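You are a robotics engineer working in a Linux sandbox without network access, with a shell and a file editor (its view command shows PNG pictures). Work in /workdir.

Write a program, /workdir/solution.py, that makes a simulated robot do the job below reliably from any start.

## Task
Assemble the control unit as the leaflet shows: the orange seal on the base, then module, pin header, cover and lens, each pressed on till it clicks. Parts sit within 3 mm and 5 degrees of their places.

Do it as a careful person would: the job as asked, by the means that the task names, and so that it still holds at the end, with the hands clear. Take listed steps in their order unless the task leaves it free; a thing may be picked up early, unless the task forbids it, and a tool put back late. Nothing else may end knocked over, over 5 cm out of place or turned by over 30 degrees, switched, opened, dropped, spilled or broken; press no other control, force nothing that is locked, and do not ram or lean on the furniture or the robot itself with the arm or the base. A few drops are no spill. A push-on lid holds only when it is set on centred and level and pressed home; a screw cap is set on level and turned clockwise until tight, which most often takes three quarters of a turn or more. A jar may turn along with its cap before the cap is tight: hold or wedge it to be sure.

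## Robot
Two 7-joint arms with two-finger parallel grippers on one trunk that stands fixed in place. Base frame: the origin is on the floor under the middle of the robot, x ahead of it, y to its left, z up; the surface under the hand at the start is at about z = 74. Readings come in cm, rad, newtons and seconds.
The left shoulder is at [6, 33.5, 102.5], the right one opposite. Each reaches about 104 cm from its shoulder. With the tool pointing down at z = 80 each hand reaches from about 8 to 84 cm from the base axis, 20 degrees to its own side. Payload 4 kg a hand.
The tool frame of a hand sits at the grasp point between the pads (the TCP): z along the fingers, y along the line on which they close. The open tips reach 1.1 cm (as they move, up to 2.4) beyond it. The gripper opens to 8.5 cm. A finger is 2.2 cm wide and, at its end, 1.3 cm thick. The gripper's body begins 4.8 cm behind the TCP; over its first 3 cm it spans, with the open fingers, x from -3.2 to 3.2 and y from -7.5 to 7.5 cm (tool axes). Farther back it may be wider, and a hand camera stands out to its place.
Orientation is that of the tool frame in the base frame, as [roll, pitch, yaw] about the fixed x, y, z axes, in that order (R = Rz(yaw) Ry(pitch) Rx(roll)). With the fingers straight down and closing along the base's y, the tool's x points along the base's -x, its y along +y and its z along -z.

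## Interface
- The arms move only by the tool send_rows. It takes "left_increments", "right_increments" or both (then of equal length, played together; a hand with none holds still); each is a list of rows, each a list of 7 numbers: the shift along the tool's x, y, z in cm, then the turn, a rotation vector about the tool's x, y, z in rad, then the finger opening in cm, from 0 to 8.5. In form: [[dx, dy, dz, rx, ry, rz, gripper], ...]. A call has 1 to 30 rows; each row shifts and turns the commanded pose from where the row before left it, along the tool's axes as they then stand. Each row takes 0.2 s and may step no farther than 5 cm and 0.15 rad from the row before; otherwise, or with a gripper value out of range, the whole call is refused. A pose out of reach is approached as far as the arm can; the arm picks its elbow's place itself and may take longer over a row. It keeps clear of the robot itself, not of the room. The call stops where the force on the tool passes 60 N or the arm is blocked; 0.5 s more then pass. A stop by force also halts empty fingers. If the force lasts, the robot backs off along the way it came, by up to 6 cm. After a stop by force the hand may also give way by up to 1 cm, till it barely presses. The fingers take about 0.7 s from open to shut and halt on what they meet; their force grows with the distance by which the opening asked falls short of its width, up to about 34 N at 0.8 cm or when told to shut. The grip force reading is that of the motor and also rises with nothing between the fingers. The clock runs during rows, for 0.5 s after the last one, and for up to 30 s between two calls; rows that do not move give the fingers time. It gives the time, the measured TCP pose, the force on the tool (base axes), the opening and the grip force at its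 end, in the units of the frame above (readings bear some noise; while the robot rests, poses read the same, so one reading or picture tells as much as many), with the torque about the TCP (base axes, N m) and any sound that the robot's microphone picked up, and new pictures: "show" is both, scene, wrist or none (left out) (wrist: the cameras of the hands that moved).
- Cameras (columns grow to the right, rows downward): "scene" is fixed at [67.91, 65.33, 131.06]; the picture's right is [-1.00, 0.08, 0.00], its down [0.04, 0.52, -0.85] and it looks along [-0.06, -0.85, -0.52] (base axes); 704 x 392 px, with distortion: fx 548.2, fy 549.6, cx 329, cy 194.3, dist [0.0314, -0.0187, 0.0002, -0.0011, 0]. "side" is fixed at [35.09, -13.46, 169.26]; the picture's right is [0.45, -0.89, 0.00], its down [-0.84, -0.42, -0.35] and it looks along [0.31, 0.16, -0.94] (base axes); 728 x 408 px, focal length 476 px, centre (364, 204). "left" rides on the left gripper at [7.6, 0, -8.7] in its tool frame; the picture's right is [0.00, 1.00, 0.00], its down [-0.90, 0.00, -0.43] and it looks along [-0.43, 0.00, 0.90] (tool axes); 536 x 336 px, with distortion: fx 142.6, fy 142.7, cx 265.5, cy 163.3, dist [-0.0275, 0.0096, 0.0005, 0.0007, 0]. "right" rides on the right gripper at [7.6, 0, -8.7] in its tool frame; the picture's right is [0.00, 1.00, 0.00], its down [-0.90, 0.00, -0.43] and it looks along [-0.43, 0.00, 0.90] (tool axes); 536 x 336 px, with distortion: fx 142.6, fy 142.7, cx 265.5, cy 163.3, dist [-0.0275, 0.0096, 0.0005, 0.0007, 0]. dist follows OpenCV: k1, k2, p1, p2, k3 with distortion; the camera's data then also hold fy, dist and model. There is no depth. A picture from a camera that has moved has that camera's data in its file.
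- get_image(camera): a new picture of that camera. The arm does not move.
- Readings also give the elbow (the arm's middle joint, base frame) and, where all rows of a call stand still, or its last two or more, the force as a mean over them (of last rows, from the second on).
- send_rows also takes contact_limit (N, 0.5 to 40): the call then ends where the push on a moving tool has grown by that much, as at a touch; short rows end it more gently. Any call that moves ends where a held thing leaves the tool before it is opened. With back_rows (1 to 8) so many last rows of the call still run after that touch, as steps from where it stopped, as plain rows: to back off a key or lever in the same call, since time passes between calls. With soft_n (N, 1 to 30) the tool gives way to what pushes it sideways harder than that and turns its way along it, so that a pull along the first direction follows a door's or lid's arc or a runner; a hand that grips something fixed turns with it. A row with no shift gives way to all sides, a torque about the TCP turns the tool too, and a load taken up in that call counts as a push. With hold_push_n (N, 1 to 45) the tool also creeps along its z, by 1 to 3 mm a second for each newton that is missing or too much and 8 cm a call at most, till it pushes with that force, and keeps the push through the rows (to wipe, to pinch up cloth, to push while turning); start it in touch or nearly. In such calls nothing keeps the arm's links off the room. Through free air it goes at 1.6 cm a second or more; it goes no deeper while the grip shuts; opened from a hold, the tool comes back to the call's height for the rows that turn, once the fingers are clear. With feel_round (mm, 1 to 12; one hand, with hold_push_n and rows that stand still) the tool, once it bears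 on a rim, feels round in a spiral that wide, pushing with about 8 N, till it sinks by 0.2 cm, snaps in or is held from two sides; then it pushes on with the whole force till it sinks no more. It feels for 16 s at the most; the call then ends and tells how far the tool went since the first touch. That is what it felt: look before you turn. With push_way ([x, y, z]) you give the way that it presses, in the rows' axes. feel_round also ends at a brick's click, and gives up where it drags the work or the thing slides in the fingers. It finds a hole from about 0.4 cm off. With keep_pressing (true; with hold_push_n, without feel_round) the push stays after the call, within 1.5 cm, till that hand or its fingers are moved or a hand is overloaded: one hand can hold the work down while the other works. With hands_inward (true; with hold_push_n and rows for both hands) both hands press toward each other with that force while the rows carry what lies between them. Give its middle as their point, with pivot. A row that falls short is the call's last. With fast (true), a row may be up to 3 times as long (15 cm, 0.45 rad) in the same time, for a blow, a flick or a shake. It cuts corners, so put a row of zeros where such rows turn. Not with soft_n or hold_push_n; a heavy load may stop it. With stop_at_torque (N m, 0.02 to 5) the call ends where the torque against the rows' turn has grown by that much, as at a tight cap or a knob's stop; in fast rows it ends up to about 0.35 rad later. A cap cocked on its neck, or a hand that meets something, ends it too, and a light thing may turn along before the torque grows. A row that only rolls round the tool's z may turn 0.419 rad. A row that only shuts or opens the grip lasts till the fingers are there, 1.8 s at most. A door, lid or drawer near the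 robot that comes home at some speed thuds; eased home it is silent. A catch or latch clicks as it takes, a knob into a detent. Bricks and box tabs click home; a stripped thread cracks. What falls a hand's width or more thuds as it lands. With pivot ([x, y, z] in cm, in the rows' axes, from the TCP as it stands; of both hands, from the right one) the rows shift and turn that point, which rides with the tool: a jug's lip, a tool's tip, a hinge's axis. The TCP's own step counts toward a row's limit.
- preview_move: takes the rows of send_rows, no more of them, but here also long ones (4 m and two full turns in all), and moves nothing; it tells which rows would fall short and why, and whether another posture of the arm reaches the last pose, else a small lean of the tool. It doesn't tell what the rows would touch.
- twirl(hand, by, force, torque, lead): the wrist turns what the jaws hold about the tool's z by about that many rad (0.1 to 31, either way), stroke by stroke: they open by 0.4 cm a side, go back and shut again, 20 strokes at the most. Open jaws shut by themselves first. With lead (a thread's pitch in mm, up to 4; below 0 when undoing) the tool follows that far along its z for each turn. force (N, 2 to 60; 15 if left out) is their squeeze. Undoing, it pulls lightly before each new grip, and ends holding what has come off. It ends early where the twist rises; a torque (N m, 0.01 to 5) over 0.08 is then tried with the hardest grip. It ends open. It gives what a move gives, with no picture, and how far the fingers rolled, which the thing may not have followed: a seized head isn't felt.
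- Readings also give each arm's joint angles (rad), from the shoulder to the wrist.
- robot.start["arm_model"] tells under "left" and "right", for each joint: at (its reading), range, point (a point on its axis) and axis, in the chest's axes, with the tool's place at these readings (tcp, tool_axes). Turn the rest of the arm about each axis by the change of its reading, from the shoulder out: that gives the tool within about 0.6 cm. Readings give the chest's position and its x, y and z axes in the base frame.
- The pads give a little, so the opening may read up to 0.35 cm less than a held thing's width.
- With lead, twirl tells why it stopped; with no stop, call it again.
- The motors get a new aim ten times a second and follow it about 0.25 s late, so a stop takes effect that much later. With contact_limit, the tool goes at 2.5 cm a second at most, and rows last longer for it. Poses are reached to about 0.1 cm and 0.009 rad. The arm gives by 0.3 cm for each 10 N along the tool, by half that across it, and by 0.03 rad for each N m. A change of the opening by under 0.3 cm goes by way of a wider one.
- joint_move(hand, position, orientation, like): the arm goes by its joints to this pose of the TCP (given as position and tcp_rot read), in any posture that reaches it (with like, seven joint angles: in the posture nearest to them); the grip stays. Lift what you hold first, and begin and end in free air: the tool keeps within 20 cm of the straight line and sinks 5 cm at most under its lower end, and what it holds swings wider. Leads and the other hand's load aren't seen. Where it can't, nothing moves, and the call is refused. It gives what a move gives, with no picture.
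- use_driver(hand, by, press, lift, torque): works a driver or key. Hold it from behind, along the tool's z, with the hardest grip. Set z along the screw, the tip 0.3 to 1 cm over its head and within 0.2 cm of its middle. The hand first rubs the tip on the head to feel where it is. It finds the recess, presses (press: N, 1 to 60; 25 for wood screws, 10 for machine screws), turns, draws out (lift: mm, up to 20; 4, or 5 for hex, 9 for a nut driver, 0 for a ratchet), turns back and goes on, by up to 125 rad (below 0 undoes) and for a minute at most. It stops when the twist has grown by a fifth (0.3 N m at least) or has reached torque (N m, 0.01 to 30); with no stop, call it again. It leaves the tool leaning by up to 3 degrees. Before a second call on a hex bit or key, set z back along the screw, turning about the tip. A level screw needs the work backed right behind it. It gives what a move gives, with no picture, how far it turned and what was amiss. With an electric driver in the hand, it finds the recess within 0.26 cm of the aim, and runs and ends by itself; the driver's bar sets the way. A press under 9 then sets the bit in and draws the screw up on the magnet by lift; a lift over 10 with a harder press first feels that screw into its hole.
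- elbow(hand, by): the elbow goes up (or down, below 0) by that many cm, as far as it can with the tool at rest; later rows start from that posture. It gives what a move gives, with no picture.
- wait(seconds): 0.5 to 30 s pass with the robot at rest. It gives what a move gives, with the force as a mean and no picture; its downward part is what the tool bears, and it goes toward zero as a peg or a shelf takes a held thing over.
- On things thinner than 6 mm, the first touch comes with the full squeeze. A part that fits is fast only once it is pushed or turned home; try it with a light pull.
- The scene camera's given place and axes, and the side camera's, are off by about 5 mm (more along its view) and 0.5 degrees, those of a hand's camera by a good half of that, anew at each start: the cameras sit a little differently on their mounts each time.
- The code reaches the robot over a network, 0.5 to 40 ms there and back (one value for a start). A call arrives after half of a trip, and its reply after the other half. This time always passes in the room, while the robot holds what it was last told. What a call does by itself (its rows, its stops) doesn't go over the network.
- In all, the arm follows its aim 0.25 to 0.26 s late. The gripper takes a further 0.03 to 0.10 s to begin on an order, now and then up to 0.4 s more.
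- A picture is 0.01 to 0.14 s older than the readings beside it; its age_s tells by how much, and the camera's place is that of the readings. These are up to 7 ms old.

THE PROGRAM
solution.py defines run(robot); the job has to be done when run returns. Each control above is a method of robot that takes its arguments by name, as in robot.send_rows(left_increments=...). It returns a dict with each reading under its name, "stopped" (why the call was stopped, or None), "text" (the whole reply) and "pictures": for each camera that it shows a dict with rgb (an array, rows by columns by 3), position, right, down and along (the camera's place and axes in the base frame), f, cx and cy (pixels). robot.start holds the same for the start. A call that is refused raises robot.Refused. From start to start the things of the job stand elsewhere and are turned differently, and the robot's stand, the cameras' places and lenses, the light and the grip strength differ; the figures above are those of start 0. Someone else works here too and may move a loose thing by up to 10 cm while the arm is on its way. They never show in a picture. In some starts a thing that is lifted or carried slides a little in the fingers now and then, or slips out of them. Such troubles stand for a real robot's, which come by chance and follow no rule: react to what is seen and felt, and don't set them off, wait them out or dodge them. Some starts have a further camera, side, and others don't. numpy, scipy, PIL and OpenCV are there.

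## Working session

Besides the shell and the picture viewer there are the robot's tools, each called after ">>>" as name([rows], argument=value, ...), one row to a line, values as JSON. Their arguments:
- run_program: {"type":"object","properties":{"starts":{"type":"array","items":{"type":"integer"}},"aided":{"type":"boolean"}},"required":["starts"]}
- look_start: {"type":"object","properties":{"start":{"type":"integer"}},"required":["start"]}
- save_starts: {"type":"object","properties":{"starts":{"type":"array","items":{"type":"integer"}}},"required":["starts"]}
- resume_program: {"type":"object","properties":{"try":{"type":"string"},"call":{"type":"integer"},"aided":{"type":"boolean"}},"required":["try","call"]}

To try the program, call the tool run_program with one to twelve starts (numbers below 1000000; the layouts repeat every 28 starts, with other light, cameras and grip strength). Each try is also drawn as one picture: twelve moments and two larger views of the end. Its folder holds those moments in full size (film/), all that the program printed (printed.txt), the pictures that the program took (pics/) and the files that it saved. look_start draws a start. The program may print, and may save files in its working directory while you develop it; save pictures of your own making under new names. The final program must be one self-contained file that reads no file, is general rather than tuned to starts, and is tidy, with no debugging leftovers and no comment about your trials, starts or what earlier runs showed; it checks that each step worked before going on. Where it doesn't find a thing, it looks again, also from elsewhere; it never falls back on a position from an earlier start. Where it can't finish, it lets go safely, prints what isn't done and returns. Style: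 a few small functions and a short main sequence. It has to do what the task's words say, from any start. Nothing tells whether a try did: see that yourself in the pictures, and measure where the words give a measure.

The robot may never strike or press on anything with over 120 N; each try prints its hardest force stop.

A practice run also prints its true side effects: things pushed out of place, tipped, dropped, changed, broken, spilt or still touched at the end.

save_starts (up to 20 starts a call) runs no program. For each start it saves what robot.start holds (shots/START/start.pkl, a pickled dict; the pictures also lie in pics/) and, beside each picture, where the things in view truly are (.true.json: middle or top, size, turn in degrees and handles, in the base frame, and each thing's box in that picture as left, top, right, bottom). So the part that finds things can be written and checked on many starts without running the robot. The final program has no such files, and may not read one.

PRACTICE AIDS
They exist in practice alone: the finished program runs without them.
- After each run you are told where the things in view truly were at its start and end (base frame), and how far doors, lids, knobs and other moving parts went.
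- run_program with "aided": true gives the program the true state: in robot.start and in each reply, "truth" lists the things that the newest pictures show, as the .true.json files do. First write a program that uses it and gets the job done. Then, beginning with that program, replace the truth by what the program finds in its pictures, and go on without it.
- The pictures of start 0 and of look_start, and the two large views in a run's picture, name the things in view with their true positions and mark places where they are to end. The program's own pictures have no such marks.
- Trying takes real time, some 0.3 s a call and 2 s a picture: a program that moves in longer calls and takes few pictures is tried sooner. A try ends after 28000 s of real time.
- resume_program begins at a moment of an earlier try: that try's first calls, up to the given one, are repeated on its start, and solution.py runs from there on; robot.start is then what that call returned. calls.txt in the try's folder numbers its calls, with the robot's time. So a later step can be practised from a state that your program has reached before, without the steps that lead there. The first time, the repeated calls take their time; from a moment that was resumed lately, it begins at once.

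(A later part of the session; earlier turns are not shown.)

```bash
cd /workdir && cat src/e_plan.py src/f_main.py
```

```text
# ---------------------------------------------------------------- choosing a grasp

LEANS = np.radians([0, 6, -6, 12, -12, 18, -18, 25, -25, 33, -33, 42, -42, 52, -52, 62, -62, 70, -70])
TALLEST = np.array([0, 3.1, 1.35, 2, 3.1, 4.7, 3])     # what each colour can reach above the bench
PLAY = 1.1                  # how much wider than the part the fingers come down
DETOUR = 2.5                # the cost of setting a part down on the way
HOPELESS = 20               # the cost from which a plan is not tried


@dataclass
class Plan:
    part: Part
    hand: Hand
    grip: Grip
    place: np.ndarray       # where the part lies
    pick: np.ndarray        # the tool in the part's frame as it takes hold
    hold: np.ndarray        # the same once the part is in the fingers
    goal: np.ndarray        # where the part is to go
    direct: bool            # onto the unit, or else to a better place on the bench
    taken: bool = False     # whether the fingers got hold of the part


def lowest_tip(grip, lean, along):
    """How low the middle of a leant fingertip's edge may go, at a point along the grip's faces."""
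    def rise(half):
        corner = 1.1 * abs(np.sin(lean))
        return min(corner, (half + along * np.sign(lean)) * abs(np.tan(lean))) if half < 1 else corner

    return max(height + rise(half) for half, height in grip.floors or ((1.1, grip.heights[0] + .06),))


def holds(grip, direct):
    """Tool poses in the part's frame, with a cost for each; those for the direct way leave room at the seat."""
    face = np.meshgrid(np.linspace(-.5, .5, 45) * grip.length, 0, np.linspace(*grip.heights, 12))
    face = np.stack(face, -1).reshape(-1, 3)
    reach = max(grip.length / 2 - 1.2, .6)
    lifts = (0, .3, .7) if direct else (-.5, -.25, 0, .3, .7)
    found = []
    for lean, along, lift in itertools.product(LEANS, np.linspace(-reach, reach, 7), lifts):
        pad = tool_pose((along, 0, lowest_tip(grip, lean, along) + lift), 0, (0, lean, 0))
        x, _, z = apply(np.linalg.inv(pad), face).T
        touching = face[(np.abs(x) < 1.05) & (z < 0) & (z > -3.7)]
        if len(touching):
            tool = grip.frame @ pad @ pose((0, 0, -fingertip(grip.width)))
            offset = abs(touching[:, 0].mean()) + .2 * abs(along) + np.hypot(*grip.frame[:2, 3])
            found += [(tool @ pose(turn=flip * UP), len(touching), offset, abs(lean)) for flip in (0, np.pi)]
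    tools, area, offset, lean = map(np.array, zip(*found))
    cost = 4 * (1 - area / area.max()) ** 2 + .25 * offset + lean * (.7 + .5 * lean)
    return tools[cost < 4], cost[cost < 4]


def unit_height(bench, points):
    """How high the unit stands at each point, NaN beside it."""
    local = apply(np.linalg.inv(bench.base), points)[..., :2]
    heights = np.full(local.shape[:-1], np.nan)
    over = (np.abs(local) < corners(BASE).max(axis=0)[:2]).all(axis=-1)
    near, tops = local[over], 0
    for _, _, top, (contour, *_) in bench.unit():
        if np.ptp(contour[:, 2]) == 0:
            within = (near >= contour.min(axis=0)[:2]) & (near <= contour.max(axis=0)[:2])
            tops = np.maximum(tops, top * within.all(axis=-1))
    heights[over] = tops
    return heights


def hindrance(bench, points, views):
    """How deep each set of points lies in things; views show where low places are free."""
    height = points[..., 2] - bench.height
    low = height < CLEAR - .7
    ceiling = np.full(low.sum(), CLEAR - .7)
    for view in views:
        ceiling = np.fmin(ceiling, view.sample(TALLEST[view.classes], points[low]))
    unit = unit_height(bench, points[low])
    depth = 20 * excess(-height, 0) + 2 * bench.overhang(points)
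    depth[low] += np.minimum(excess(np.where(np.isnan(unit), ceiling, unit), height[low]), .5)
    return depth.sum(axis=-1)


def pose_costs(bench, hand, grip, tools, views):
    """The cost of having the hand at these poses, and of rising from them."""
    cost = np.maximum(hand.strain(tools), hand.strain(raised(tools, CLEAR)))
    possible = np.isfinite(cost)
    points = apply(tools[possible], hand_outline(grip.width, grip.width + PLAY))
    cost[possible] += bench.caution * hindrance(bench, points, views)
    return cost


def best_picks(bench, hand, part, grip, tools, place, views, sways, tried):
    """For each hold, the easiest tool pose that leads to it, and its cost. Poses like those tried before cost more."""
    turns = np.array([pose(turn=(sway, 0, 0)) for sway in sways])
    picks = (part.alike(np.eye(4))[:, None, None] @ tools @ turns[:, None]).reshape(-1, *tools.shape)
    cost = pose_costs(bench, hand, grip, place @ picks, views)
    cost += np.tile(np.abs(np.sin(sways)) * (26 if np.ptp(grip.heights) < .8 else 6), part.symmetry)[:, None]
    for plan in tried:
        likeness = excess(1, np.abs(place @ picks - plan.place @ plan.pick).max(axis=(-1, -2)) / 3)
        cost += likeness * (.3 if plan.taken else max(bench.caution - 1, 1))
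    return picks[cost.argmin(axis=0), np.arange(len(tools))], cost.min(axis=0)


def plans(bench, part, place, views, goals, direct, tried):
    """(cost, plan) for the best ways to bring a part to one of the goals, which are (pose, cost)."""
    sways, sights = ((0,), bench.base_views) if direct else ((0, .09, -.09, .18, -.18), bench.overview)
    found = []
    for hand, grip in itertools.product(bench.hands, [grip for grip in part.grips if grip.floors or not direct]):
        tools, holding = holds(grip, direct)
        if place[2, 2] < .2 and not direct:
            tools, holding = np.r_[tools, grip.overturn @ tools], np.r_[holding, holding]
        picks, taking = best_picks(bench, hand, part, grip, tools, place, views, sways, tried)
        good = np.flatnonzero(holding + taking < bench.caution * HOPELESS / 2)
        giving = np.array([pose_costs(bench, hand, grip, goal @ tools[good], sights) + cost for goal, cost in goals])
        ranking = sorted(zip((holding + taking)[good] + giving.min(axis=0), good, giving.argmin(axis=0)))
        found += [(total, Plan(part, hand, grip, place, picks[i], tools[i], goals[goal][0], direct))
                  for total, i, goal in ranking[:8] if total < bench.caution * HOPELESS]
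    return found


def rests(bench, part):
    """Poses on the free bench for a part, with a cost that is least when it stands as it would on the unit."""
    point = free_spots(bench, np.abs(corners(part.model)[:, :2]).max() + 2.5)[0]
    angles = np.arange(-6, 6) * np.pi / 6
    headings = np.arctan2(bench.base[1, 0], bench.base[0, 0]) + angles
    return [(place, DETOUR + 2 * np.linalg.norm(turn) + .2 * abs(angle))
            for turn in part.turns for place, angle in zip(resting(part.model, point, turn, headings), angles)]


def choose(bench, part, place, views, tried):
    """The best plan that an arm can follow, if any. What may be upside down unseen is first laid on its side."""
    taken = [plan for plan in tried if plan.taken]
    relayed = bool(taken) and not taken[-1].direct
    stood_up = not taken or relayed and taken[-1].goal[2, 2] > .8
    doubtful = part.two_faced and place[2, 2] > .8 and not stood_up
    seats = [(seat, 0) for seat in part.alike(bench.seat(part))]
    options = [] if doubtful else plans(bench, part, place, views, seats, True, tried)
    if min((cost for cost, _ in options), default=np.inf) > DETOUR + 1 + 5 * relayed:
        survey(bench)
        goals = [(rest, cost) for rest, cost in rests(bench, part) if not doubtful or rest[2, 2] < .5]
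        options += plans(bench, part, place, views, goals, False, tried)
    for cost, plan in sorted(options, key=lambda option: option[0]):
        pick, put = place @ plan.pick, plan.goal @ plan.hold
        call_up(bench, plan.hand)
        if plan.hand.reaches(raised(pick, CLEAR), pick, raised(pick, CLEAR), raised(put, CLEAR), put):
            report_plan(cost, plan, place)  # DEV
            return plan
    return None


def shoves(bench, hand, part, place, views):
    """(cost, tool, way) for closed fingers behind a part, which is to be pushed that way over the free bench."""
    middle, fingers = middle_of(part.model, place), hand_outline(0, 0)
    for angle, roll in itertools.product(np.arange(16) * np.pi / 8, (-1, 0, 1, 2)):
        way = np.array([np.cos(angle), np.sin(angle), 0])
        extent = (apply(place, corners(part.model)) - middle) @ way
        tool = hand.facing(middle + (extent.min() - 2) * way, roll, fingertip(0) * UP)
        tool = raised(tool, bench.height + .15 - apply(tool, fingers)[:, 2].min())
        ahead = middle + (extent.max() + np.arange(1, 5)[:, None]) * way
        cost = excess(2, bench.room[cells(ahead)]).sum() + .3 * np.linalg.norm(ahead[-1, :2] - MIDDLE)
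        yield cost + hand.strain(tool) + hindrance(bench, apply(tool, fingers), views), tool, way


# ---------------------------------------------------------------- assembling

BACK = pose((0, 0, -2.5))   # the last stretch of the way to a part runs along the fingers
FIRM = 9                    # newtons that press a part home
SQUEEZE = .55               # how much less than a part's width the fingers are asked for
FLUSH = .2                  # how far from its seat a part that is home may seem to be
PROUD = .6                  # the same for one that stands in it but has yet to click
ATTEMPTS = 32               # for all parts together
STUCK = 9                   # the caution from which a part is shoved elsewhere rather than tried again


def reach_down(hand, grasp, opening):
    """Bring the open fingers round a part; if they meet something, draw them back and give False."""
    hand.set_grip(opening)
    for goal, step in ((grasp @ BACK, .6), (grasp @ pose((0, 0, -.6)), .3), (grasp, .15)):
        if not hand.move(goal, step=step, contact_limit=TOUCH) and distance(hand.tool, goal) > .2:
            hand.move(hand.tool @ BACK, step=.6)
            return False
        hand.settle(goal)
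    return True


def look_again(bench, plan, views):
    """The place of a part, once the hand that is to take it has seen it from just above."""
    hand, part = plan.hand, plan.part
    if views[0].hand is not hand:
        views = look_round(bench, hand, middle_of(part.model, plan.place))
    views = [*views, look(bench, hand, plan.place @ plan.pick @ BACK)]
    place, shares = best_fit([Belief(part.model, plan.place, (.2, .2, .2, .03, .03, .05))], views)
    report(bench, 'hover', part, place, shares, views)  # DEV
    if shares[-1] < ENOUGH / 2:
        raise Setback(f"the {part.name} is no longer where it was")
    return lay(bench, part, place)


def take(bench, plan, views):
    """Close the fingers on a part. For a hand that cannot look, the base is measured beforehand."""
    hand, part = plan.hand, plan.part
    if hand in bench.viewers:
        grasp = look_again(bench, plan, views) @ plan.pick
    else:
        grasp = plan.place @ plan.pick
        with suppress(Lost):
            locate_unit(bench)
        call_up(bench, hand)
        travel(bench, hand, grasp @ BACK)
    if not any(reach_down(hand, grasp, plan.grip.width + play) for play in (PLAY, PLAY / 2)):
        bench.caution += 2
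        raise Setback(f"something is in the way to the {part.name}")
    hand.set_grip(plan.grip.width - SQUEEZE)
    log('  took %.2f' % hand.opening, between(grasp, hand.tool)[0], hand.force, hand.reply[hand.side + '_gripper_force'])  # DEV
    if abs(hand.opening - plan.grip.width) > .3:
        bench.caution += 1
        raise Setback(f"the fingers missed the {part.name}")
    plan.hold = plan.hold @ pose(between(grasp, hand.tool)[0] * (1, 0, 1))
    hand.task, plan.taken, bench.caution = plan, True, 1
    hand.move(raised(hand.tool, 1.5), step=.5)


def push(hand, goal, force):
    """Go down to a pose, and beyond, till there is a click or the push is that firm. Gives the height that is left."""
    hand.stay(2)
    idle, clicks = hand.force[2], hand.clicks
    for level in np.arange(hand.tool[2, 3] - goal[2, 3] - .29, -1, -.29):
        missing = force - (hand.force[2] - idle)
        if missing < 2 or hand.clicks != clicks:
            break
        if not hand.move(raised(goal, level), step=.1, contact_limit=min(missing, force)):
            break
    log('  pushed', between(goal, hand.tool)[0], '%.1f' % (hand.force[2] - idle), hand.clicks, hand.reply['stopped'])  # DEV
    return hand.tool[2, 3] - goal[2, 3]


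def circle_down(hand, goal):
    """Come down in a narrowing spiral, so that the seal slips over the collar of the base."""
    turns = np.linspace(0, 1, 28)
    offsets = np.c_[.42 * (1 - turns) * np.cos(21 * turns), .42 * (1 - turns) * np.sin(21 * turns), .8 - .45 * turns]
    hand.move(raised(goal, .8), step=.2, contact_limit=TOUCH)
    hand.move(*[pose(offset) @ goal for offset in offsets], contact_limit=2 * FIRM)


def insert(bench, hand):
    """Press the part in the hand onto its seat, till it clicks or at least stands in it.

    Once the seal is low it is not lifted again: the base is just as wide and could come along between the fingers.
    """
    plan, clicks = hand.task, hand.clicks
    part, hover = plan.part, plan.part.entry + .8
    for near in (.25, .45, .7) if part.clicks else (.7, .7, .7):
        if hand in bench.viewers:
            locate_unit(bench, hand)
        plan.goal = min(part.alike(bench.seat(part)), key=lambda seat: np.linalg.norm(between(seat, plan.goal)[1]))
        goal = plan.goal @ plan.hold
        travel(bench, hand, goal)
        hand.move(raised(goal, hover), step=.6, contact_limit=TOUCH)
        hand.settle(raised(goal, hover))
        peek(bench, hand)  # DEV
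        if not part.clicks:
            circle_down(hand, goal)
        left = push(hand, goal, FIRM if part.clicks else TOUCH)
        if hand.clicks > clicks or hand.clicks == clicks and abs(left) < near:
            return
        hand.move(raised(hand.tool, hover), step=.5)
        if hand.clicks < clicks:
            raise Setback("a part has come loose")
    raise Setback(f"the {part.name} does not go home")


def set_down(bench, hand):
    """Stand the part in the hand on the bench."""
    goal = hand.task.goal @ hand.task.hold
    travel(bench, hand, goal)
    if hand.move(raised(goal, 1), step=.6, contact_limit=TOUCH):
        push(hand, goal, 3)


def let_go(bench, hand):
    """Open the fingers a little, draw them out and rise."""
    if hand.task:
        bench.points[hand.task.part.name] = middle_of(hand.task.part.model, hand.tool @ np.linalg.inv(hand.task.hold))
    hand.task = None
    if hand.grip < WIDE:
        if hand.grip < hand.opening - .3:
            hand.set_grip(hand.opening + PLAY)
        hand.move(hand.tool @ BACK, step=.6)
        travel(bench, hand, hand.tool)
        hand.set_grip(WIDE)


def put_away(bench, hand):
    """Free a hand after a setback, setting down what it still holds."""
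    if hand.holding:
        plan = hand.task
        plan.goal, _ = min(rests(bench, plan.part), key=lambda rest: rest[1] + pose_costs(
            bench, hand, plan.grip, (rest[0] @ plan.hold)[None], bench.overview)[0])
        with suppress(Setback):
            set_down(bench, hand)
    with suppress(Setback):
        let_go(bench, hand)


def shove(bench, part, place, views):
    """Push a part a little way with closed fingers, to where it may be easier to take."""
    survey(bench)
    hand, bench.caution = bench.nearest(place[:3, 3]), 1
    cost, tool, way = min(shoves(bench, hand, part, place, views), key=lambda option: option[0])
    log('SHOVE', part.name, '%.1f' % cost, tool[:3, 3], way)  # DEV
    if not np.isfinite(cost):
        raise Lost(f"the {part.name} is out of reach")
    call_up(bench, hand)
    travel(bench, hand, tool)
    hand.set_grip(0)
    hand.move(raised(tool, 1), step=.6, contact_limit=TOUCH)
    if not hand.move(tool, step=.2, contact_limit=TOUCH):
        hand.move(raised(hand.tool, .3))
    hand.move(pose(4 * way) @ hand.tool, step=.4, contact_limit=TOUCH)
    hand.move(pose(-way) @ hand.tool, step=.4, contact_limit=TOUCH)
    let_go(bench, hand)


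def misfit(bench, part):
    """How far the part is seen to be from its seat; a turn counts by what it makes over 5 cm."""
    locate_unit(bench, maybe=bench.pending)
    seat, tilt = bench.seat(part), part.tilt / 3
    place, shares = best_fit([Belief(part.model, seat, (.3, .3, .3, tilt, tilt, .1))], bench.base_views)
    shift, turn = np.linalg.norm(between(seat, place), axis=1)
    report(bench, 'sits', part, place, shares, bench.base_views, seat)  # DEV
    return max(shift, 5 * turn) if np.median(shares) > ENOUGH else np.inf


def press(bench, part):
    """Press with closed fingers on a part that stands in its seat. Gives how far it is felt to be from home."""
    top = apply(bench.seat(part), corners(part.model)[:, 2].max() * UP[None])[0]
    hand = bench.nearest(top)
    tool = hand.facing(top, 1.5, fingertip(0) * UP)
    call_up(bench, hand)
    travel(bench, hand, raised(tool, 3))
    hand.set_grip(0)
    hand.move(raised(tool, 1), step=.6, contact_limit=TOUCH)
    hand.settle(raised(tool, 1))
    left = push(hand, tool, FIRM + 4)
    hand.move(raised(tool, 3), step=.6)
    hand.set_grip(WIDE)
    return abs(left)


def clicked(bench, parts):
    """Whether as many clicks stand as these parts should give."""
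    return bench.clicks >= sum(part.clicks for part in parts)


def is_home(bench, part):
    """Whether a part is heard or seen to be home. While a click is missing, the parts that lie open are pressed."""
    parts = [*bench.fitted, part]
    if part.clicks and clicked(bench, parts):
        return True
    gaps = [misfit(bench, part)]
    if gaps[0] > (PROUD if part.clicks else FLUSH):
        return False
    for i, other in reversed(list(enumerate(parts))):
        if not clicked(bench, parts) and all(abs(later.seat[0] - other.seat[0]) > 2 for later in parts[i + 1:]):
            gaps.append(press(bench, other))
    log('  gaps', part.name, np.array(gaps), bench.clicks)  # DEV
    if not clicked(bench, parts) and max(gaps) < FLUSH:
        print(f"No click was heard, but the {part.name} looks and feels flush.")
        bench.unheard += 1
    return clicked(bench, parts)


def take_stock(bench):
    """Go back to a part that has come loose, and then on over all that are home."""
    while not clicked(bench, bench.fitted):
        bench.fitted.pop()
    with suppress(Setback, Lost):
        while bench.pending and is_home(bench, bench.pending[0]):
            bench.fitted.append(bench.pending[0])


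def bring(bench, part, tried):
    """Take a part and press it onto the unit, or set it down where it can be taken better."""
    place, views = locate(bench, part, [part.model])
    plan = bench.caution < STUCK and choose(bench, part, place, views, [plan for plan in tried if plan.part is part])
    if not plan:
        shove(bench, part, place, views)
        raise Setback(f"the {part.name} could not be taken as it lay")
    tried.append(plan)
    take(bench, plan, views)
    (insert if plan.direct else set_down)(bench, plan.hand)
    let_go(bench, plan.hand)


def assemble(bench):
    """Fit the parts in their order."""
    tried = []
    for _ in range(ATTEMPTS):
        bench.begun = max(bench.begun, len(bench.fitted) + 1)
        try:
            bring(bench, bench.pending[0], tried)
        except Setback as setback:
            print(f"Trying again: {setback}.")
            log('SETBACK', setback)  # DEV
            for hand in bench.hands:
                put_away(bench, hand)
        take_stock(bench)
        if len(bench.fitted) == len(PARTS):
            return


def run(robot):
    bench = Bench(robot)
    start(bench, robot)  # DEV
    try:
        try_cameras(bench)
        for hand in bench.hands:
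            travel(bench, hand, hand.home)
        survey(bench)
        feel_height(bench)
        for hand in bench.viewers:
            locate_unit(bench, hand, calibrate=True)
        assemble(bench)
    except (Setback, Lost, robot.Refused) as trouble:
        print(f"Stopping: {trouble}.")
    for hand in bench.hands:
        put_away(bench, hand)
        with suppress(Setback):
            travel(bench, hand, hand.home)
    missing = [part.name for part in PARTS[len(bench.fitted):]]
    print(f"Not fitted: {', '.join(missing)}." if missing else "The control unit is assembled.")
```

>>> run_program(starts=[1,3,5,9,0,2,4,6,8,14], aided=true)

```text
start 1: the program ran to its end; ended at 539 s after 347 calls; force stops 0; side effects: none; picture: runs/052_start1/film.png
truly, at the start (base frame, cm): housing base middle [56.8, -9.0, 74.7], turned -112.0 degrees; frame seal middle [59.3, 22.5, 74.9], turned -87.0 degrees; driver module middle [63.3, 4.7, 74.8], turned -54.0 degrees; pin header middle [73.2, 2.5, 75.8], turned -35.0 degrees; housing cover middle [48.2, 7.1, 75.5], turned -139.0 degrees; signal lens middle [68.4, -5.3, 74.8], turned 40.0 degrees; seal rest middle [55.7, 24.7, 74.5], turned -96.0 degrees; header stand middle [68.5, 24.0, 74.6], turned -90.0 degrees; lens stand middle [69.5, -14.0, 74.6], turned -90.0 degrees
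truly, at the end (base frame, cm): housing base middle [56.7, -8.7, 74.7], turned -112.0 degrees; frame seal middle [56.7, -8.7, 74.7], turned -112.0 degrees; driver module middle [57.2, -7.6, 76.0], turned -112.0 degrees; pin header middle [55.7, -11.2, 76.8], turned -112.0 degrees; housing cover middle [56.7, -8.7, 76.4], turned -112.0 degrees; signal lens middle [57.3, -7.3, 78.2], turned -14.0 degrees; seal rest middle [55.7, 24.7, 74.5], turned -96.0 degrees; brass stem middle [68.5, -85.5, 77.3], turned -90.0 degrees; header stand middle [68.5, 24.0, 74.6], turned -90.0 degrees
Trying again: the cover has slipped out of the fingers.
The control unit is assembled.

start 3: the program ran to its end; ended at 549 s after 338 calls; force stops 0; side effects: none; picture: runs/052_start3/film.png
truly, at the start (base frame, cm): housing base middle [45.8, -23.9, 74.7], turned 1.0 degrees; frame seal middle [49.8, 25.7, 74.2], turned 60.0 degrees; driver module middle [49.0, 2.2, 74.8], turned -27.0 degrees; pin header middle [50.4, -4.5, 75.8], turned -6.0 degrees; housing cover middle [57.8, -11.3, 75.5], turned 158.0 degrees; signal lens middle [69.7, -25.7, 74.8], turned 97.0 degrees; seal rest middle [51.5, 13.0, 74.5], turned -90.0 degrees; header stand middle [63.5, 14.0, 74.6], turned -90.0 degrees; lens stand middle [64.5, -24.0, 74.6], turned -90.0 degrees; control unit leaflet middle [89.2, 0.0, 87.3], turned -88.0 degrees
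truly, at the end (base frame, cm): housing base middle [45.7, -24.0, 74.7], turned 1.0 degrees; frame seal middle [45.7, -24.0, 74.7], turned -179.0 degrees; driver module middle [44.5, -24.0, 76.0], turned 1.0 degrees; pin header middle [48.4, -23.9, 76.8], turned 1.0 degrees; housing cover middle [45.7, -24.0, 76.4], turned 1.0 degrees; signal lens middle [44.2, -24.0, 78.2], turned 99.0 degrees; lens stand middle [64.5, -24.0, 74.6], turned -90.0 degrees
Trying again: the cover has slipped out of the fingers.
The control unit is assembled.

start 5: the program ran to its end; ended at 917 s after 572 calls; force stops 0; side effects: none; picture: runs/052_start5/film.png
truly, at the start (base frame, cm): housing base middle [49.5, -6.7, 74.7], turned -93.0 degrees; frame seal middle [65.2, 20.4, 74.9], turned 131.0 degrees; driver module middle [64.3, -0.2, 74.8], turned 85.0 degrees; pin header middle [73.3, -5.3, 75.8], turned 83.0 degrees; housing cover middle [55.4, -29.9, 75.5], turned -94.0 degrees; signal lens middle [59.7, -1.7, 74.8], turned 159.0 degrees; seal rest middle [56.5, 18.0, 74.5], turned -90.0 degrees; lens stand middle [69.5, -19.0, 74.6], turned -90.0 degrees; header stand middle [71.0, 16.5, 74.6], turned -81.0 degrees
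truly, at the end (base frame, cm): housing base middle [49.2, -6.6, 74.7], turned -93.0 degrees; frame seal middle [49.3, -6.6, 74.7], turned 87.0 degrees; driver module middle [49.3, -5.4, 76.0], turned -93.0 degrees; pin header middle [49.1, -9.3, 76.8], turned 87.0 degrees; housing cover middle [49.2, -6.6, 76.4], turned -93.0 degrees; signal lens middle [49.3, -5.1, 78.2], turned 50.0 degrees; seal rest middle [56.5, 18.0, 74.5], turned -90.0 degrees
Trying again: the fingers missed the seal.
Trying again: the header has slipped out of the fingers.
Trying again: the header has slipped out of the fingers.
Trying again: the header has slipped out of the fingers.
Trying again: the cover has slipped out of the fingers.
The control unit is assembled.

start 9: the program ran to its end; ended at 597 s after 372 calls; force stops 0; side effects: none; picture: runs/052_start9/film.png
truly, at the start (base frame, cm): housing base middle [52.9, 10.5, 74.7], turned -59.0 degrees; frame seal middle [53.1, 24.8, 74.2], turned -81.0 degrees; driver module middle [64.6, 7.3, 74.8], turned 107.0 degrees; pin header middle [73.0, 40.8, 75.8], turned 112.0 degrees; housing cover middle [77.9, 1.8, 75.5], turned 17.0 degrees; signal lens middle [56.7, -3.8, 74.8], turned -3.0 degrees; seal rest middle [61.5, 28.0, 74.5], turned -90.0 degrees; header stand middle [73.5, 29.0, 74.6], turned -90.0 degrees; lens stand middle [74.5, -9.0, 74.6], turned -90.0 degrees
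truly, at the end (base frame, cm): housing base middle [53.2, 10.6, 74.7], turned -58.0 degrees; frame seal middle [53.2, 10.7, 74.7], turned -59.0 degrees; driver module middle [52.5, 11.6, 76.0], turned -58.0 degrees; pin header middle [54.6, 8.3, 76.8], turned 122.0 degrees; housing cover middle [53.2, 10.6, 76.4], turned -59.0 degrees; signal lens middle [52.4, 11.9, 78.2], turned -75.0 degrees; seal rest middle [61.5, 28.0, 74.5], turned -90.0 degrees; brass stem middle [73.5, -80.5, 77.3], turned -90.0 degrees; header stand middle [73.5, 29.0, 74.6], turned -90.0 degrees
Trying again: the cover has slipped out of the fingers.
The control unit is assembled.

start 0: the program ran to its end; ended at 918 s after 555 calls; force stops 0; side effects: none; picture: runs/052_start0/film.png
truly, at the start (base frame, cm): housing base middle [56.0, -11.0, 74.7], turned -93.0 degrees; frame seal middle [50.5, 2.8, 74.2], turned 130.0 degrees; driver module middle [65.2, 2.8, 74.8], turned 156.0 degrees; pin header middle [60.0, 15.6, 76.8], turned 126.0 degrees; housing cover middle [71.9, -7.7, 75.5], turned 113.0 degrees; signal lens middle [49.1, -7.5, 74.8], turned -137.0 degrees; seal rest middle [56.5, 13.0, 74.5], turned -90.0 degrees; header stand middle [68.5, 14.0, 74.6], turned -90.0 degrees; lens stand middle [69.5, -24.0, 74.6], turned -90.0 degrees
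truly, at the end (base frame, cm): housing base middle [73.8, 3.5, 74.7], turned 26.0 degrees; frame seal middle [73.9, 3.5, 74.7], turned -154.0 degrees; driver module middle [72.7, 3.0, 76.0], turned 26.0 degrees; pin header middle [76.2, 4.7, 76.8], turned -155.0 degrees; housing cover middle [73.8, 3.5, 76.4], turned 26.0 degrees; signal lens middle [72.5, 2.9, 78.2], turned -26.0 degrees
Trying again: the module has slipped out of the fingers.
Trying again: the base is not to be seen.
Trying again: the right hand does not get to [87. 21. 85.].
No click was heard, but the module looks and feels flush.
The control unit is assembled.

start 2: the program ran to its end; ended at 1212 s after 762 calls; force stops 0; side effects: none; picture: runs/052_start2/film.png
truly, at the start (base frame, cm): housing base middle [48.8, 6.2, 74.7], turned 42.0 degrees; frame seal middle [67.8, 26.2, 74.5], turned 86.0 degrees; driver module middle [65.3, 16.2, 75.0], turned -89.0 degrees; pin header middle [53.9, -9.1, 75.8], turned -119.0 degrees; housing cover middle [67.6, -30.9, 75.5], turned 52.0 degrees; signal lens middle [66.3, -12.0, 74.8], turned -106.0 degrees; seal rest middle [51.5, 18.0, 74.5], turned -90.0 degrees; header stand middle [62.1, 24.3, 74.6], turned -81.0 degrees; lens stand middle [64.5, -19.0, 74.6], turned -90.0 degrees
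truly, at the end (base frame, cm): housing base middle [49.0, 6.3, 74.7], turned 41.0 degrees; frame seal middle [49.0, 6.4, 74.7], turned -139.0 degrees; driver module middle [48.1, 5.6, 76.0], turned 41.0 degrees; pin header middle [51.0, 8.1, 76.8], turned -139.0 degrees; housing cover middle [49.0, 6.3, 76.4], turned 41.0 degrees; signal lens middle [47.9, 5.4, 78.2], turned 151.0 degrees; header stand middle [62.1, 24.3, 74.6], turned -81.0 degrees; seal rest middle [51.5, 18.0, 74.5], turned -90.0 degrees; brass stem middle [63.5, -90.5, 77.3], turned -90.0 degrees
Trying again: the seal has slipped out of the fingers.
No click was heard, but the header looks and feels flush.
Trying again: the lens has slipped out of the fingers.
The control unit is assembled.

start 4: the program ran to its end; ended at 614 s after 395 calls; force stops 0; side effects: none; picture: runs/052_start4/film.png
truly, at the start (base frame, cm): housing base middle [71.0, -6.4, 74.7], turned -118.0 degrees; frame seal middle [57.7, 26.0, 74.2], turned -121.0 degrees; driver module middle [72.2, 5.0, 75.3], turned -10.0 degrees; pin header middle [58.2, -1.5, 75.8], turned 111.0 degrees; housing cover middle [54.5, -28.5, 75.5], turned -47.0 degrees; signal lens middle [57.8, -17.1, 74.8], turned -1.0 degrees; seal rest middle [56.5, 8.0, 74.5], turned -90.0 degrees; lens stand middle [69.5, -29.0, 74.6], turned -90.0 degrees; header stand middle [68.5, 9.0, 74.6], turned -90.0 degrees
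truly, at the end (base frame, cm): housing base middle [70.9, -6.3, 74.7], turned -119.0 degrees; frame seal middle [70.9, -6.3, 74.7], turned -118.0 degrees; driver module middle [71.5, -5.3, 76.0], turned -119.0 degrees; pin header middle [69.6, -8.7, 76.8], turned 61.0 degrees; housing cover middle [70.9, -6.3, 76.4], turned -118.0 degrees; lens stand middle [69.5, -29.0, 74.6], turned -90.0 degrees
No click was heard, but the cover looks and feels flush.
The control unit is assembled.

start 6: the program ran to its end; ended at 1039 s after 646 calls; force stops 0; side effects: none; picture: runs/052_start6/film.png
truly, at the start (base frame, cm): housing base middle [57.9, -5.2, 74.7], turned 177.0 degrees; frame seal middle [58.7, 23.6, 74.2], turned 163.0 degrees; driver module middle [49.3, 11.3, 74.8], turned 91.0 degrees; pin header middle [67.7, -13.2, 75.8], turned -87.0 degrees; housing cover middle [75.3, -4.2, 75.5], turned -133.0 degrees; signal lens middle [54.0, -16.3, 74.8], turned -62.0 degrees; seal rest middle [56.5, 13.0, 74.5], turned -90.0 degrees; header stand middle [68.5, 14.0, 74.6], turned -90.0 degrees; lens stand middle [69.5, -24.0, 74.6], turned -90.0 degrees
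truly, at the end (base frame, cm): housing base middle [58.0, -5.2, 74.7], turned 179.0 degrees; frame seal middle [58.1, -5.2, 74.7], turned 0.0 degrees; driver module middle [59.2, -5.2, 76.0], turned 179.0 degrees; pin header middle [55.3, -5.2, 76.8], turned 0.0 degrees; housing cover middle [58.0, -5.2, 76.4], turned 179.0 degrees; signal lens middle [59.5, -5.2, 78.2], turned 150.0 degrees
Trying again: the lens has slipped out of the fingers.
No click was heard, but the cover looks and feels flush.
The control unit is assembled.

start 8: the program ran to its end; ended at 519 s after 327 calls; force stops 0; side effects: none; picture: runs/052_start8/film.png
truly, at the start (base frame, cm): housing base middle [58.6, -24.5, 74.7], turned 10.0 degrees; frame seal middle [60.3, 13.6, 75.1], turned -36.0 degrees; driver module middle [61.3, 28.8, 74.8], turned -139.0 degrees; pin header middle [60.9, -7.8, 75.8], turned -112.0 degrees; housing cover middle [67.5, -5.4, 75.5], turned -99.0 degrees; signal lens middle [74.2, -3.9, 74.8], turned 152.0 degrees; seal rest middle [56.6, 14.5, 74.5], turned -92.0 degrees; header stand middle [73.5, 14.0, 74.6], turned -90.0 degrees; lens stand middle [74.5, -24.0, 74.6], turned -90.0 degrees
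truly, at the end (base frame, cm): housing base middle [58.3, -24.9, 74.7], turned 11.0 degrees; frame seal middle [58.2, -24.8, 74.7], turned 11.0 degrees; driver module middle [57.1, -25.1, 76.0], turned 11.0 degrees; pin header middle [60.9, -24.4, 76.8], turned -169.0 degrees; housing cover middle [58.3, -24.9, 76.4], turned 11.0 degrees; signal lens middle [56.8, -25.1, 78.2], turned -1.0 degrees
No click was heard, but the module looks and feels flush.
The control unit is assembled.

start 14: the program ran to its end; ended at 576 s after 390 calls; force stops 0; side effects: none; picture: runs/052_start14/film.png
truly, at the start (base frame, cm): housing base middle [63.0, -12.4, 74.7], turned 151.0 degrees; frame seal middle [60.5, 22.9, 74.2], turned -171.0 degrees; driver module middle [74.3, -13.9, 74.8], turned -116.0 degrees; pin header middle [48.4, -0.1, 75.8], turned -25.0 degrees; housing cover middle [58.1, -32.2, 75.5], turned -143.0 degrees; signal lens middle [57.5, -25.1, 74.8], turned 19.0 degrees; lens stand middle [69.5, -24.0, 74.6], turned -90.0 degrees; seal rest middle [56.5, 13.0, 74.5], turned -90.0 degrees; header stand middle [68.5, 14.0, 74.6], turned -90.0 degrees
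truly, at the end (base frame, cm): housing base middle [63.3, -12.1, 74.7], turned 151.0 degrees; frame seal middle [63.2, -12.1, 74.7], turned 151.0 degrees; driver module middle [64.3, -12.7, 76.0], turned 151.0 degrees; pin header middle [60.9, -10.8, 76.8], turned -29.0 degrees; housing cover middle [63.3, -12.1, 76.4], turned 151.0 degrees; signal lens middle [64.6, -12.8, 78.2], turned 157.0 degrees
No click was heard, but the lens looks and feels flush.
The control unit is assembled.
```

```bash
cd /workdir && cat lg.sh; for s in 1 3 5 9 0 2 4 6 8 14; do echo "== $s"; grep -E "SCENARIO|gaps|SETBACK" runs/052_start$s/log.txt 2>/dev/null || grep -rE "SCENARIO|gaps|SETBACK" runs/052_start$s --include=log.txt -h; done
```

```text
#!/bin/bash
# lg.sh run from to
sed -e 's/stopped in row \([0-9]*\) ([a-z]* hand)/row \1/' -e 's/  */ /g' -e 's/\[ /[/g' -e 's/ \]/]/g' -e 's/the force on the tool changed by as much as was asked.*/touch/' runs/$1/log.txt | grep -n "" | sed -n "${2:-1},${3:-400}p" | cut -c1-${W:-200}
== 1
  gaps seal [0.06] 0
SCENARIO loose header
SCENARIO loose cover
SETBACK the cover has slipped out of the fingers
  gaps header [0.18 0.03] 2
  gaps cover [0.29 0.06] 3
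== 3
  gaps seal [0.13] 0
SCENARIO loose header
SCENARIO loose cover
SETBACK the cover has slipped out of the fingers
  gaps header [0.14 0.03] 2
  gaps cover [0.2  0.09] 3
== 5
SETBACK the fingers missed the seal
  gaps seal [0.07] 0
SETBACK the header has slipped out of the fingers
SETBACK the header has slipped out of the fingers
SETBACK the header has slipped out of the fingers
SCENARIO loose header
SCENARIO loose cover
SETBACK the cover has slipped out of the fingers
  gaps header [0.18 0.01] 2
  gaps cover [0.25 0.1 ] 3
== 9
  gaps seal [0.15] 0
SCENARIO loose header
SCENARIO loose cover
SETBACK the cover has slipped out of the fingers
  gaps header [0.11 0.02] 2
  gaps cover [0.24 0.11] 3
  gaps lens [0.19 0.18] 4
== 0
  gaps seal [0.1] 0
SETBACK the module has slipped out of the fingers
SCENARIO unheard 1
  gaps module [0.24 0.03] 0
SETBACK the base is not to be seen
  gaps module [0.26 0.01] 0
SETBACK the right hand does not get to [87. 21. 85.]
  gaps module [0.11 0.16] 0
  gaps lens [0.19 0.04] 4
== 2
SETBACK the seal has slipped out of the fingers
  gaps seal [0.09] 0
SCENARIO unheard 2
  gaps header [0.08 0.   0.03] 1
SETBACK the lens has slipped out of the fingers
  gaps lens [0.27 0.19] 4
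== 4
  gaps seal [0.04] 0
  gaps module [0.27 0.03] 1
SCENARIO unheard 3
  gaps cover [0.12 0.12 0.02] 2
== 6
  gaps seal [0.12] 0
SCENARIO unheard 4
  gaps lens [0.27 0.17 0.03] 3
SETBACK the lens has slipped out of the fingers
  gaps cover [0.08 0.1  0.03] 2
  gaps lens [0.26 0.14] 4
== 8
  gaps seal [0.16] 0
SCENARIO unheard 1
  gaps module [0.14 0.  ] 0
== 14
  gaps seal [0.09] 0
SCENARIO unheard 4
  gaps lens [0.14 0.17 0.05] 3
```

```bash
cd /workdir && ./lg.sh 052_start0 0 700 | cut -c1-260 | head -150
```

```text
sed: -e expression #1, char 6: invalid usage of line address 0
```

View /workdir/runs/052_start0/film.png

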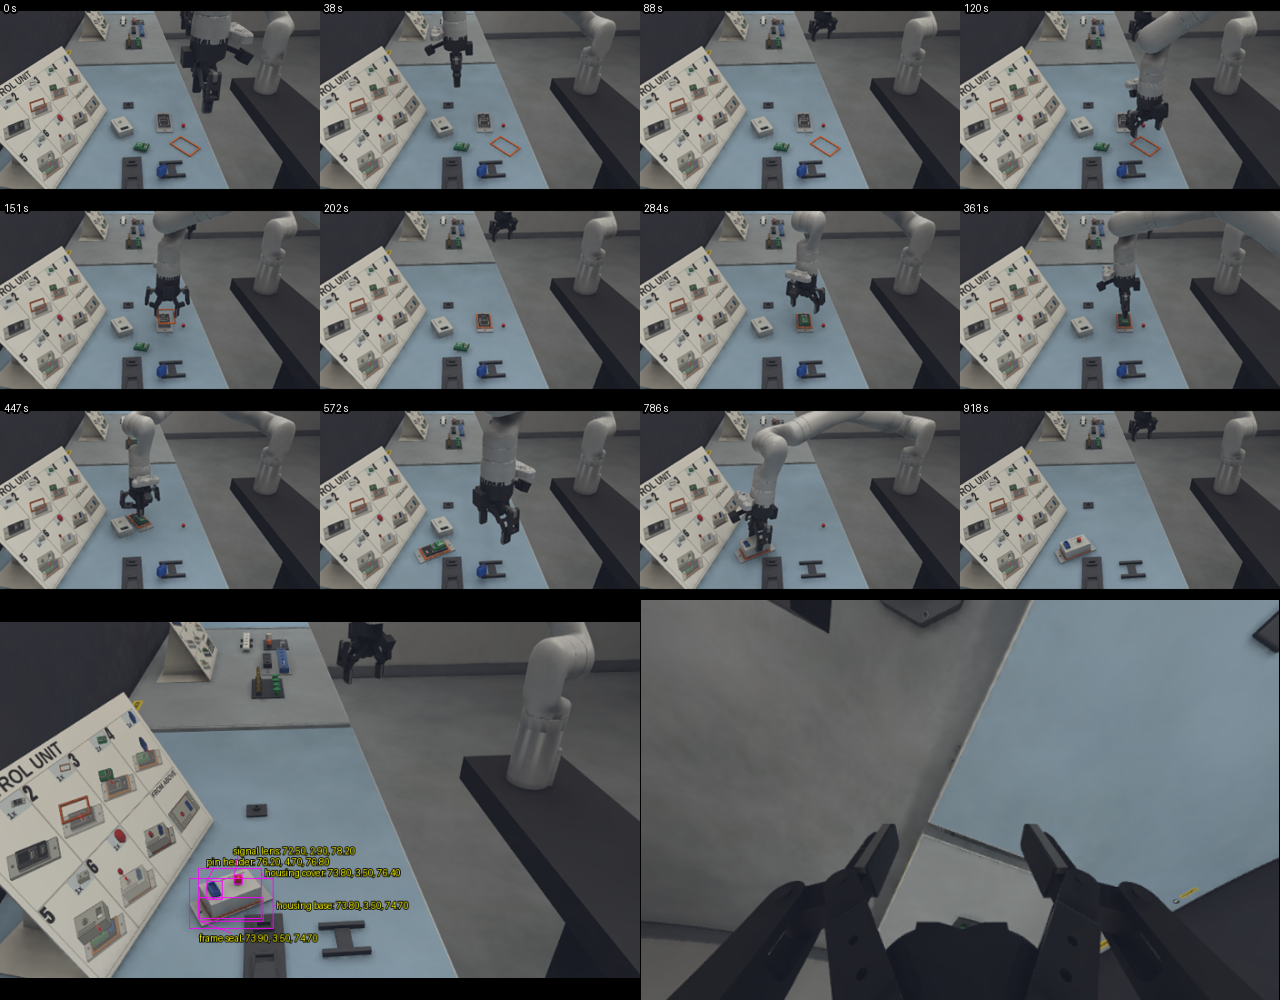

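```bash
cd /workdir && grep -H -B4 "gaps lens" runs/05[12]_start*/log.txt | grep -E "pushed|gaps|sits" | sed -e 's/  */ /g' | cut -c1-220
```

```text
runs/052_start0/log.txt-sits lens l #94 at [72.33 2.83 78.25] yaw 25 tilt 0.0 share [0.78 0.8 0.79] | err [-0.07 -0.07 0. ] yaw -8 true tilt 0 | vs expected [-0.01 0.03 0.18] [-0. -0. -0.5]
runs/052_start0/log.txt- pushed [ 0.04 -0.06 0.05] 3.3 2 None
runs/052_start0/log.txt: gaps lens [0.19 0.04] 4
runs/052_start14/log.txt- pushed [-0.07 0.08 -0.17] 1.6 3 stopped in row 4 (right hand): the force on the tool changed by as much as was asked; the commanded pose now lies on the row's line, as far along as the tool got
runs/052_start14/log.txt- pushed [ 0. -0.08 0.05] 0.4 3 stopped in row 3 (right hand): the force on the tool changed by as much as was asked; the commanded pose now lies on the row's line, as far along as the tool got
runs/052_start14/log.txt: gaps lens [0.14 0.17 0.05] 3
runs/052_start2/log.txt-sits lens l #126 at [47.95 5.36 78.32] yaw 42 tilt 0.0 share [0.79 0.84 0.71] | err [ 0.05 -0.04 0.07] yaw 11 true tilt 0 | vs expected [ 0.04 -0.05 0.26] [ 0. -0. 1.2]
runs/052_start2/log.txt- pushed [-0.03 -0.02 -0.19] 6.7 2 None
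runs/052_start2/log.txt: gaps lens [0.27 0.19] 4
runs/052_start6/log.txt- pushed [ 0.02 0.06 -0.17] 1.7 2 stopped in row 7 (right hand): the force on the tool changed by as much as was asked; the commanded pose now lies on the row's line, as far along as the tool got
runs/052_start6/log.txt- pushed [ 0.01 -0.05 0.03] 2.6 2 stopped in row 4 (right hand): the force on the tool changed by as much as was asked; the commanded pose now lies on the row's line, as far along as the tool got
runs/052_start6/log.txt: gaps lens [0.27 0.17 0.03] 3
runs/052_start6/log.txt-sits lens r #99 at [59.59 -5.16 78.34] yaw -178 tilt 0.0 share [0.85 0.87 0.88] | err [0.09 0.04 0.09] yaw 2 true tilt 0 | vs expected [ 0.03 -0.02 0.26] [-0. 0. 2.3]
runs/052_start6/log.txt- pushed [-0.01 -0.01 -0.14] 5.7 2 None
runs/052_start6/log.txt: gaps lens [0.26 0.14] 4
runs/052_start9/log.txt-sits lens l #59 at [52.47 12. 78.23] yaw -59 tilt 0.0 share [0.87 0.82 0.86] | err [ 0.07 0.1 -0.02] yaw -14 true tilt 0 | vs expected [0.03 0.04 0.18] [ 0. 0. -0.]
runs/052_start9/log.txt- pushed [ 0. -0.06 -0.18] 2.2 4 None
runs/052_start9/log.txt: gaps lens [0.19 0.18] 4
```

```bash
cd /workdir && cat src/b_models.py | sed -n 1,200p
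```

```text
# ---------------------------------------------------------------- the parts

BENCH, LIGHT, DARK, ORANGE, GREEN, BLUE, RED = range(7)
COLOURS = np.array([[112, 138, 160], [135, 145, 152], [50, 56, 65], [160, 90, 58],
                    [45, 100, 70], [39, 59, 110], [125, 45, 52]], np.float32)


def box(x0, x1, y1, y0=None):
    y0 = -y1 if y0 is None else y0
    return np.array([[x0, y0], [x1, y0], [x1, y1], [x0, y1]])


def disc(x, radius):
    angles = np.arange(12) * np.pi / 6
    return radius * np.c_[np.cos(angles), np.sin(angles)] + (x, 0)


def solid(colour, z0, z1, outline, holes=(), top=None):
    """The faces of an upright prism in drawing order, each as (colour, z0, z1, contours)."""
    def ring(points, z):
        return np.c_[points, np.full(len(points), z)]

    def walls(lower, upper):
        lower, upper = ring(lower, z0), ring(upper, z1)
        return [[np.array([lower[i - 1], lower[i], upper[i], upper[i - 1]])] for i in range(len(lower))]

    top = outline if top is None else top
    faces = [[ring(contour, z1) for contour in (top, *holes)]]
    if z1 > z0:
        inside = [wall for hole in holes for wall in walls(hole[::-1], hole[::-1])]
        faces = inside + walls(outline, top) + faces + [[ring(contour, z0) for contour in (outline[::-1], *holes)]]
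    return [(colour, z0, z1, contours) for contours in faces]


def marking(colour, z, outline, holes=()):
    """A single face, seen from the side from which its outline runs anticlockwise."""
    return solid(colour, z, z, outline, holes)


def shifted(model, shift):
    return [(colour, z0 + shift[2], z1 + shift[2], [contour + shift for contour in contours])
            for colour, z0, z1, contours in model]


def corners(model):
    return np.concatenate([face[3][0] for face in model])


# The parts' shapes, each standing upright on its origin with its long side along x.
BASE = [*solid(LIGHT, 0, .46, box(-6.19, 6.19, 2.9)),
        *marking(DARK, .46, disc(-5.31, .31)), *marking(DARK, .46, disc(5.31, .31)),
        *solid(LIGHT, .46, .84, box(-3.86, 3.86, 2.36)), *solid(LIGHT, .84, .96, box(-3.86, 3.86, 2.36)),
        *solid(DARK, .96, 1.5, box(-3.7, 3.7, 2.2), [box(-.58, .6, 1.18), box(2.23, 3.17, .97)]),
        *marking(LIGHT, 1.5, box(-3.56, 1.17, 1.66), [box(-3.44, 1.05, 1.54)])]
SEAL = solid(ORANGE, 0, .4, box(-4.4, 4.4, 2.9), [box(-3.9, 3.9, 2.4)])
MODULE = [*solid(DARK, 0, .42, box(.7, 1.7, 1.1)), *solid(GREEN, .42, 1.37, box(-2.27, 2.27, 1.57)),
          *solid(DARK, 1.37, 1.5, box(.55, 1.1, .4, -.25)), *solid(GREEN, 1.37, 1.76, box(-1.98, .28, 1.09)),
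          *marking(LIGHT, 1.76, box(-1.98, .28, 1.09), [box(-1.83, .13, .94)]),
          *marking(GREEN, 1.76, box(-1.58, -.17, .66, .09)), *marking(GREEN, 1.76, box(-1.08, -.67, -.2, -.7)),
          *solid(LIGHT, 1.37, 1.82, box(1.26, 2.07, 1.08)), *marking(DARK, 1.82, box(1.44, 1.89, .9))]
HEADER = [*solid(DARK, 0, .42, box(-.39, .39, .9)), *solid(BLUE, .42, 2.4, box(-.68, .68, 1.38)),
          *solid(BLUE, 2.4, 2.98, box(-.68, .68, 1.38)), *solid(BLUE, 2.98, 3.56, box(-.57, .57, 1.27)),
          *marking(BLUE, 3.56, box(-.42, .42, 1.13))]
COVER = [*solid(LIGHT, 0, 2.67, box(-4.26, 4.26, 2.76), [box(-3.98, 3.98, 2.48)]),
         *marking(LIGHT, 2.4, box(-3.98, 3.98, 2.48)[::-1], [box(1.97, 3.44, 1.43), box(-1.82, -1.22, .3)]),
         *marking(LIGHT, 2.67, box(-4.26, 4.26, 2.76)), *marking(DARK, 2.67, box(1.97, 3.44, 1.43)),
         *marking(LIGHT, 2.67, box(-3.48, .89, -1.75, -2.06)),
         *solid(LIGHT, 2.67, 2.95, disc(-1.52, .79)), *marking(DARK, 2.95, disc(-1.52, .33))]
LENS = [*solid(RED, 0, .58, disc(0, .29)), *solid(RED, .58, 1.2, disc(0, .66)),
        *solid(RED, 1.2, 1.6, disc(0, .66), top=disc(0, .3))]


@dataclass
class Grip:
    """Two opposite faces of a part by which it can be held."""
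    frame: np.ndarray       # in the part's, with x along the faces and y along the line on which the fingers close
    width: float
    length: float
    heights: tuple          # lower and upper edge of the faces
    floors: tuple = ()      # (half width, height) of what the fingertips must stay above at the seat, if fit for that

    @property
    def overturn(self):
        """The half turn about the closing line that leaves the faces where they are."""
        middle = self.frame @ pose(np.mean(self.heights) * UP)
        return middle @ pose(turn=(0, np.pi, 0)) @ np.linalg.inv(middle)


@dataclass
class Part:
    name: str
    model: list
    symmetry: int = 1       # how many headings look and fit alike
    turns: tuple = ((0, 0, 0),)     # the ways it may lie, the usual one first
    tilt: float = .3        # how far it may lean when it lies the usual way
    seat: tuple = (0, 0, 0)         # its place in the base's frame
    entry: float = 0        # height above the seat at which it first meets the unit
    grips: tuple = ()
    clicks: bool = True
    tumble: float = np.pi           # how far it can be tilted before it looks as it did before
    two_faced: bool = False         # whether it looks the same from above when it stands upside down

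    def alike(self, place):
        return np.array([place @ pose(turn=2 * np.pi * k / self.symmetry * UP) for k in range(self.symmetry)])


QUARTER = np.pi / 2
OVERTURNED = (np.pi, 0, 0)
BY_SIDES, BY_ENDS = pose(), pose(turn=QUARTER * UP)
BY_TOP_AND_FOOT = pose(turn=-QUARTER * UP) @ pose(turn=(QUARTER, 0, 0))
HOUSING = Part("base", BASE, tilt=.002)
PARTS = (
    Part("seal", SEAL, 2, seat=(0, 0, .46), entry=1.05, clicks=False, tumble=QUARTER,
         grips=(Grip(BY_SIDES, 5.8, 8.8, (0, .4), ((1.1, -.24),)),
                Grip(BY_SIDES @ pose((0, 2.65, 0)), .5, 5.4, (0, .4)),
                Grip(BY_ENDS @ pose((0, 4.15, 0)), .5, 2.4, (0, .4)))),
    Part("module", MODULE, 1, ((0, -.14, 0), (QUARTER, 0, 0), (-QUARTER, 0, 0), OVERTURNED), .3, (-1.19, 0, 1.08), .45,
         (Grip(BY_SIDES, 3.2, 4.6, (.42, 1.35), ((1.1, .55),)), Grip(BY_ENDS, 4.6, 3.2, (.42, 1.35), ((1.1, .55),)))),
    Part("header", HEADER, 2, ((0, 0, 0), (0, QUARTER, 0), (QUARTER, 0, 0), OVERTURNED), .02, (2.7, 0, 1.08), .45,
         (Grip(BY_SIDES, 2.8, 1.4, (.42, 3), ((1.1, 1),)), Grip(BY_ENDS, 1.4, 2.8, (.42, 3), ((1.1, 1.95),)),
          Grip(pose(1.78 * UP) @ BY_TOP_AND_FOOT, 3.55, 1.8, (-.4, .4)))),
    Part("cover", COVER, 1, ((0, 0, 0), (0, 1, 0), (0, -1, 0), OVERTURNED), .3, (0, 0, .88), 3.8,
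         (Grip(BY_SIDES, 5.5, 8.5, (0, 2.67), ((1.1, .6),)),)),
    Part("lens", LENS, 12, ((0, 0, 0), (0, QUARTER, 0)), .02, (-1.53, 0, 3.27), .6, two_faced=True,
         grips=(Grip(BY_SIDES, 1.34, .2, (.58, 1.25), ((.42, .66), (1.1, .4))),
                Grip(pose(.85 * UP) @ BY_TOP_AND_FOOT, 1.7, .5, (-.5, .3)))))
MODELS = dict(base=BASE, seal=SEAL, module=MODULE, header=HEADER, cover=COVER, lens=LENS)  # DEV
```

```bash
cd /workdir && ls runs | sed 's/_start.*//' | sort -u | tr '\n' ' '; echo; grep -H -A2 "^sits lens" runs/0[2-5]*_start*/log.txt | grep -E "pushed|sits" | sed -e 's/  */ /g' -e 's/stopped in row.*//' -e 's/runs\///' -e 's/\/log.txt//' | cut -c1-220 | tail -70
```

```text
003 004 005 006 007 008 009 010 011 012 013 014 015 016 017 018 019 020 021 022 023 024 025 026 027 028 029 031 032 034 035 036 042 043 044 045 046 047 048 049 050 051 052 
```

```bash
cd /workdir && grep -H -A2 "sits lens" runs/0[2-5]*_start*/log.txt | grep -E "pushed|sits" | sed -e 's/  */ /g' -e 's/stopped in row.*//' -e 's/runs\///' -e 's/\/log.txt//' | cut -c1-220 | tail -70; grep -c "" runs/052_start0/log.txt; grep -n "sits" runs/052_start0/log.txt | head -3 | cat -A | cut -c1-100
```

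```text
112
16:sits    seal   r #23 at [ 55.88 -11.09  74.74] yaw -94 tilt 0.6 share [0.61 0.67 0.61] | err [-0.
27:sits    module r #34 at [55.9  -9.85 76.22] yaw -93 tilt 2.1 share [0.6  0.56 0.5 ] | err [-0.1  
53:sits    module r #50 at [ 64.85 -11.41  76.09] yaw -64 tilt 3.0 share [0.51 0.49 0.65] | err [-0.
```

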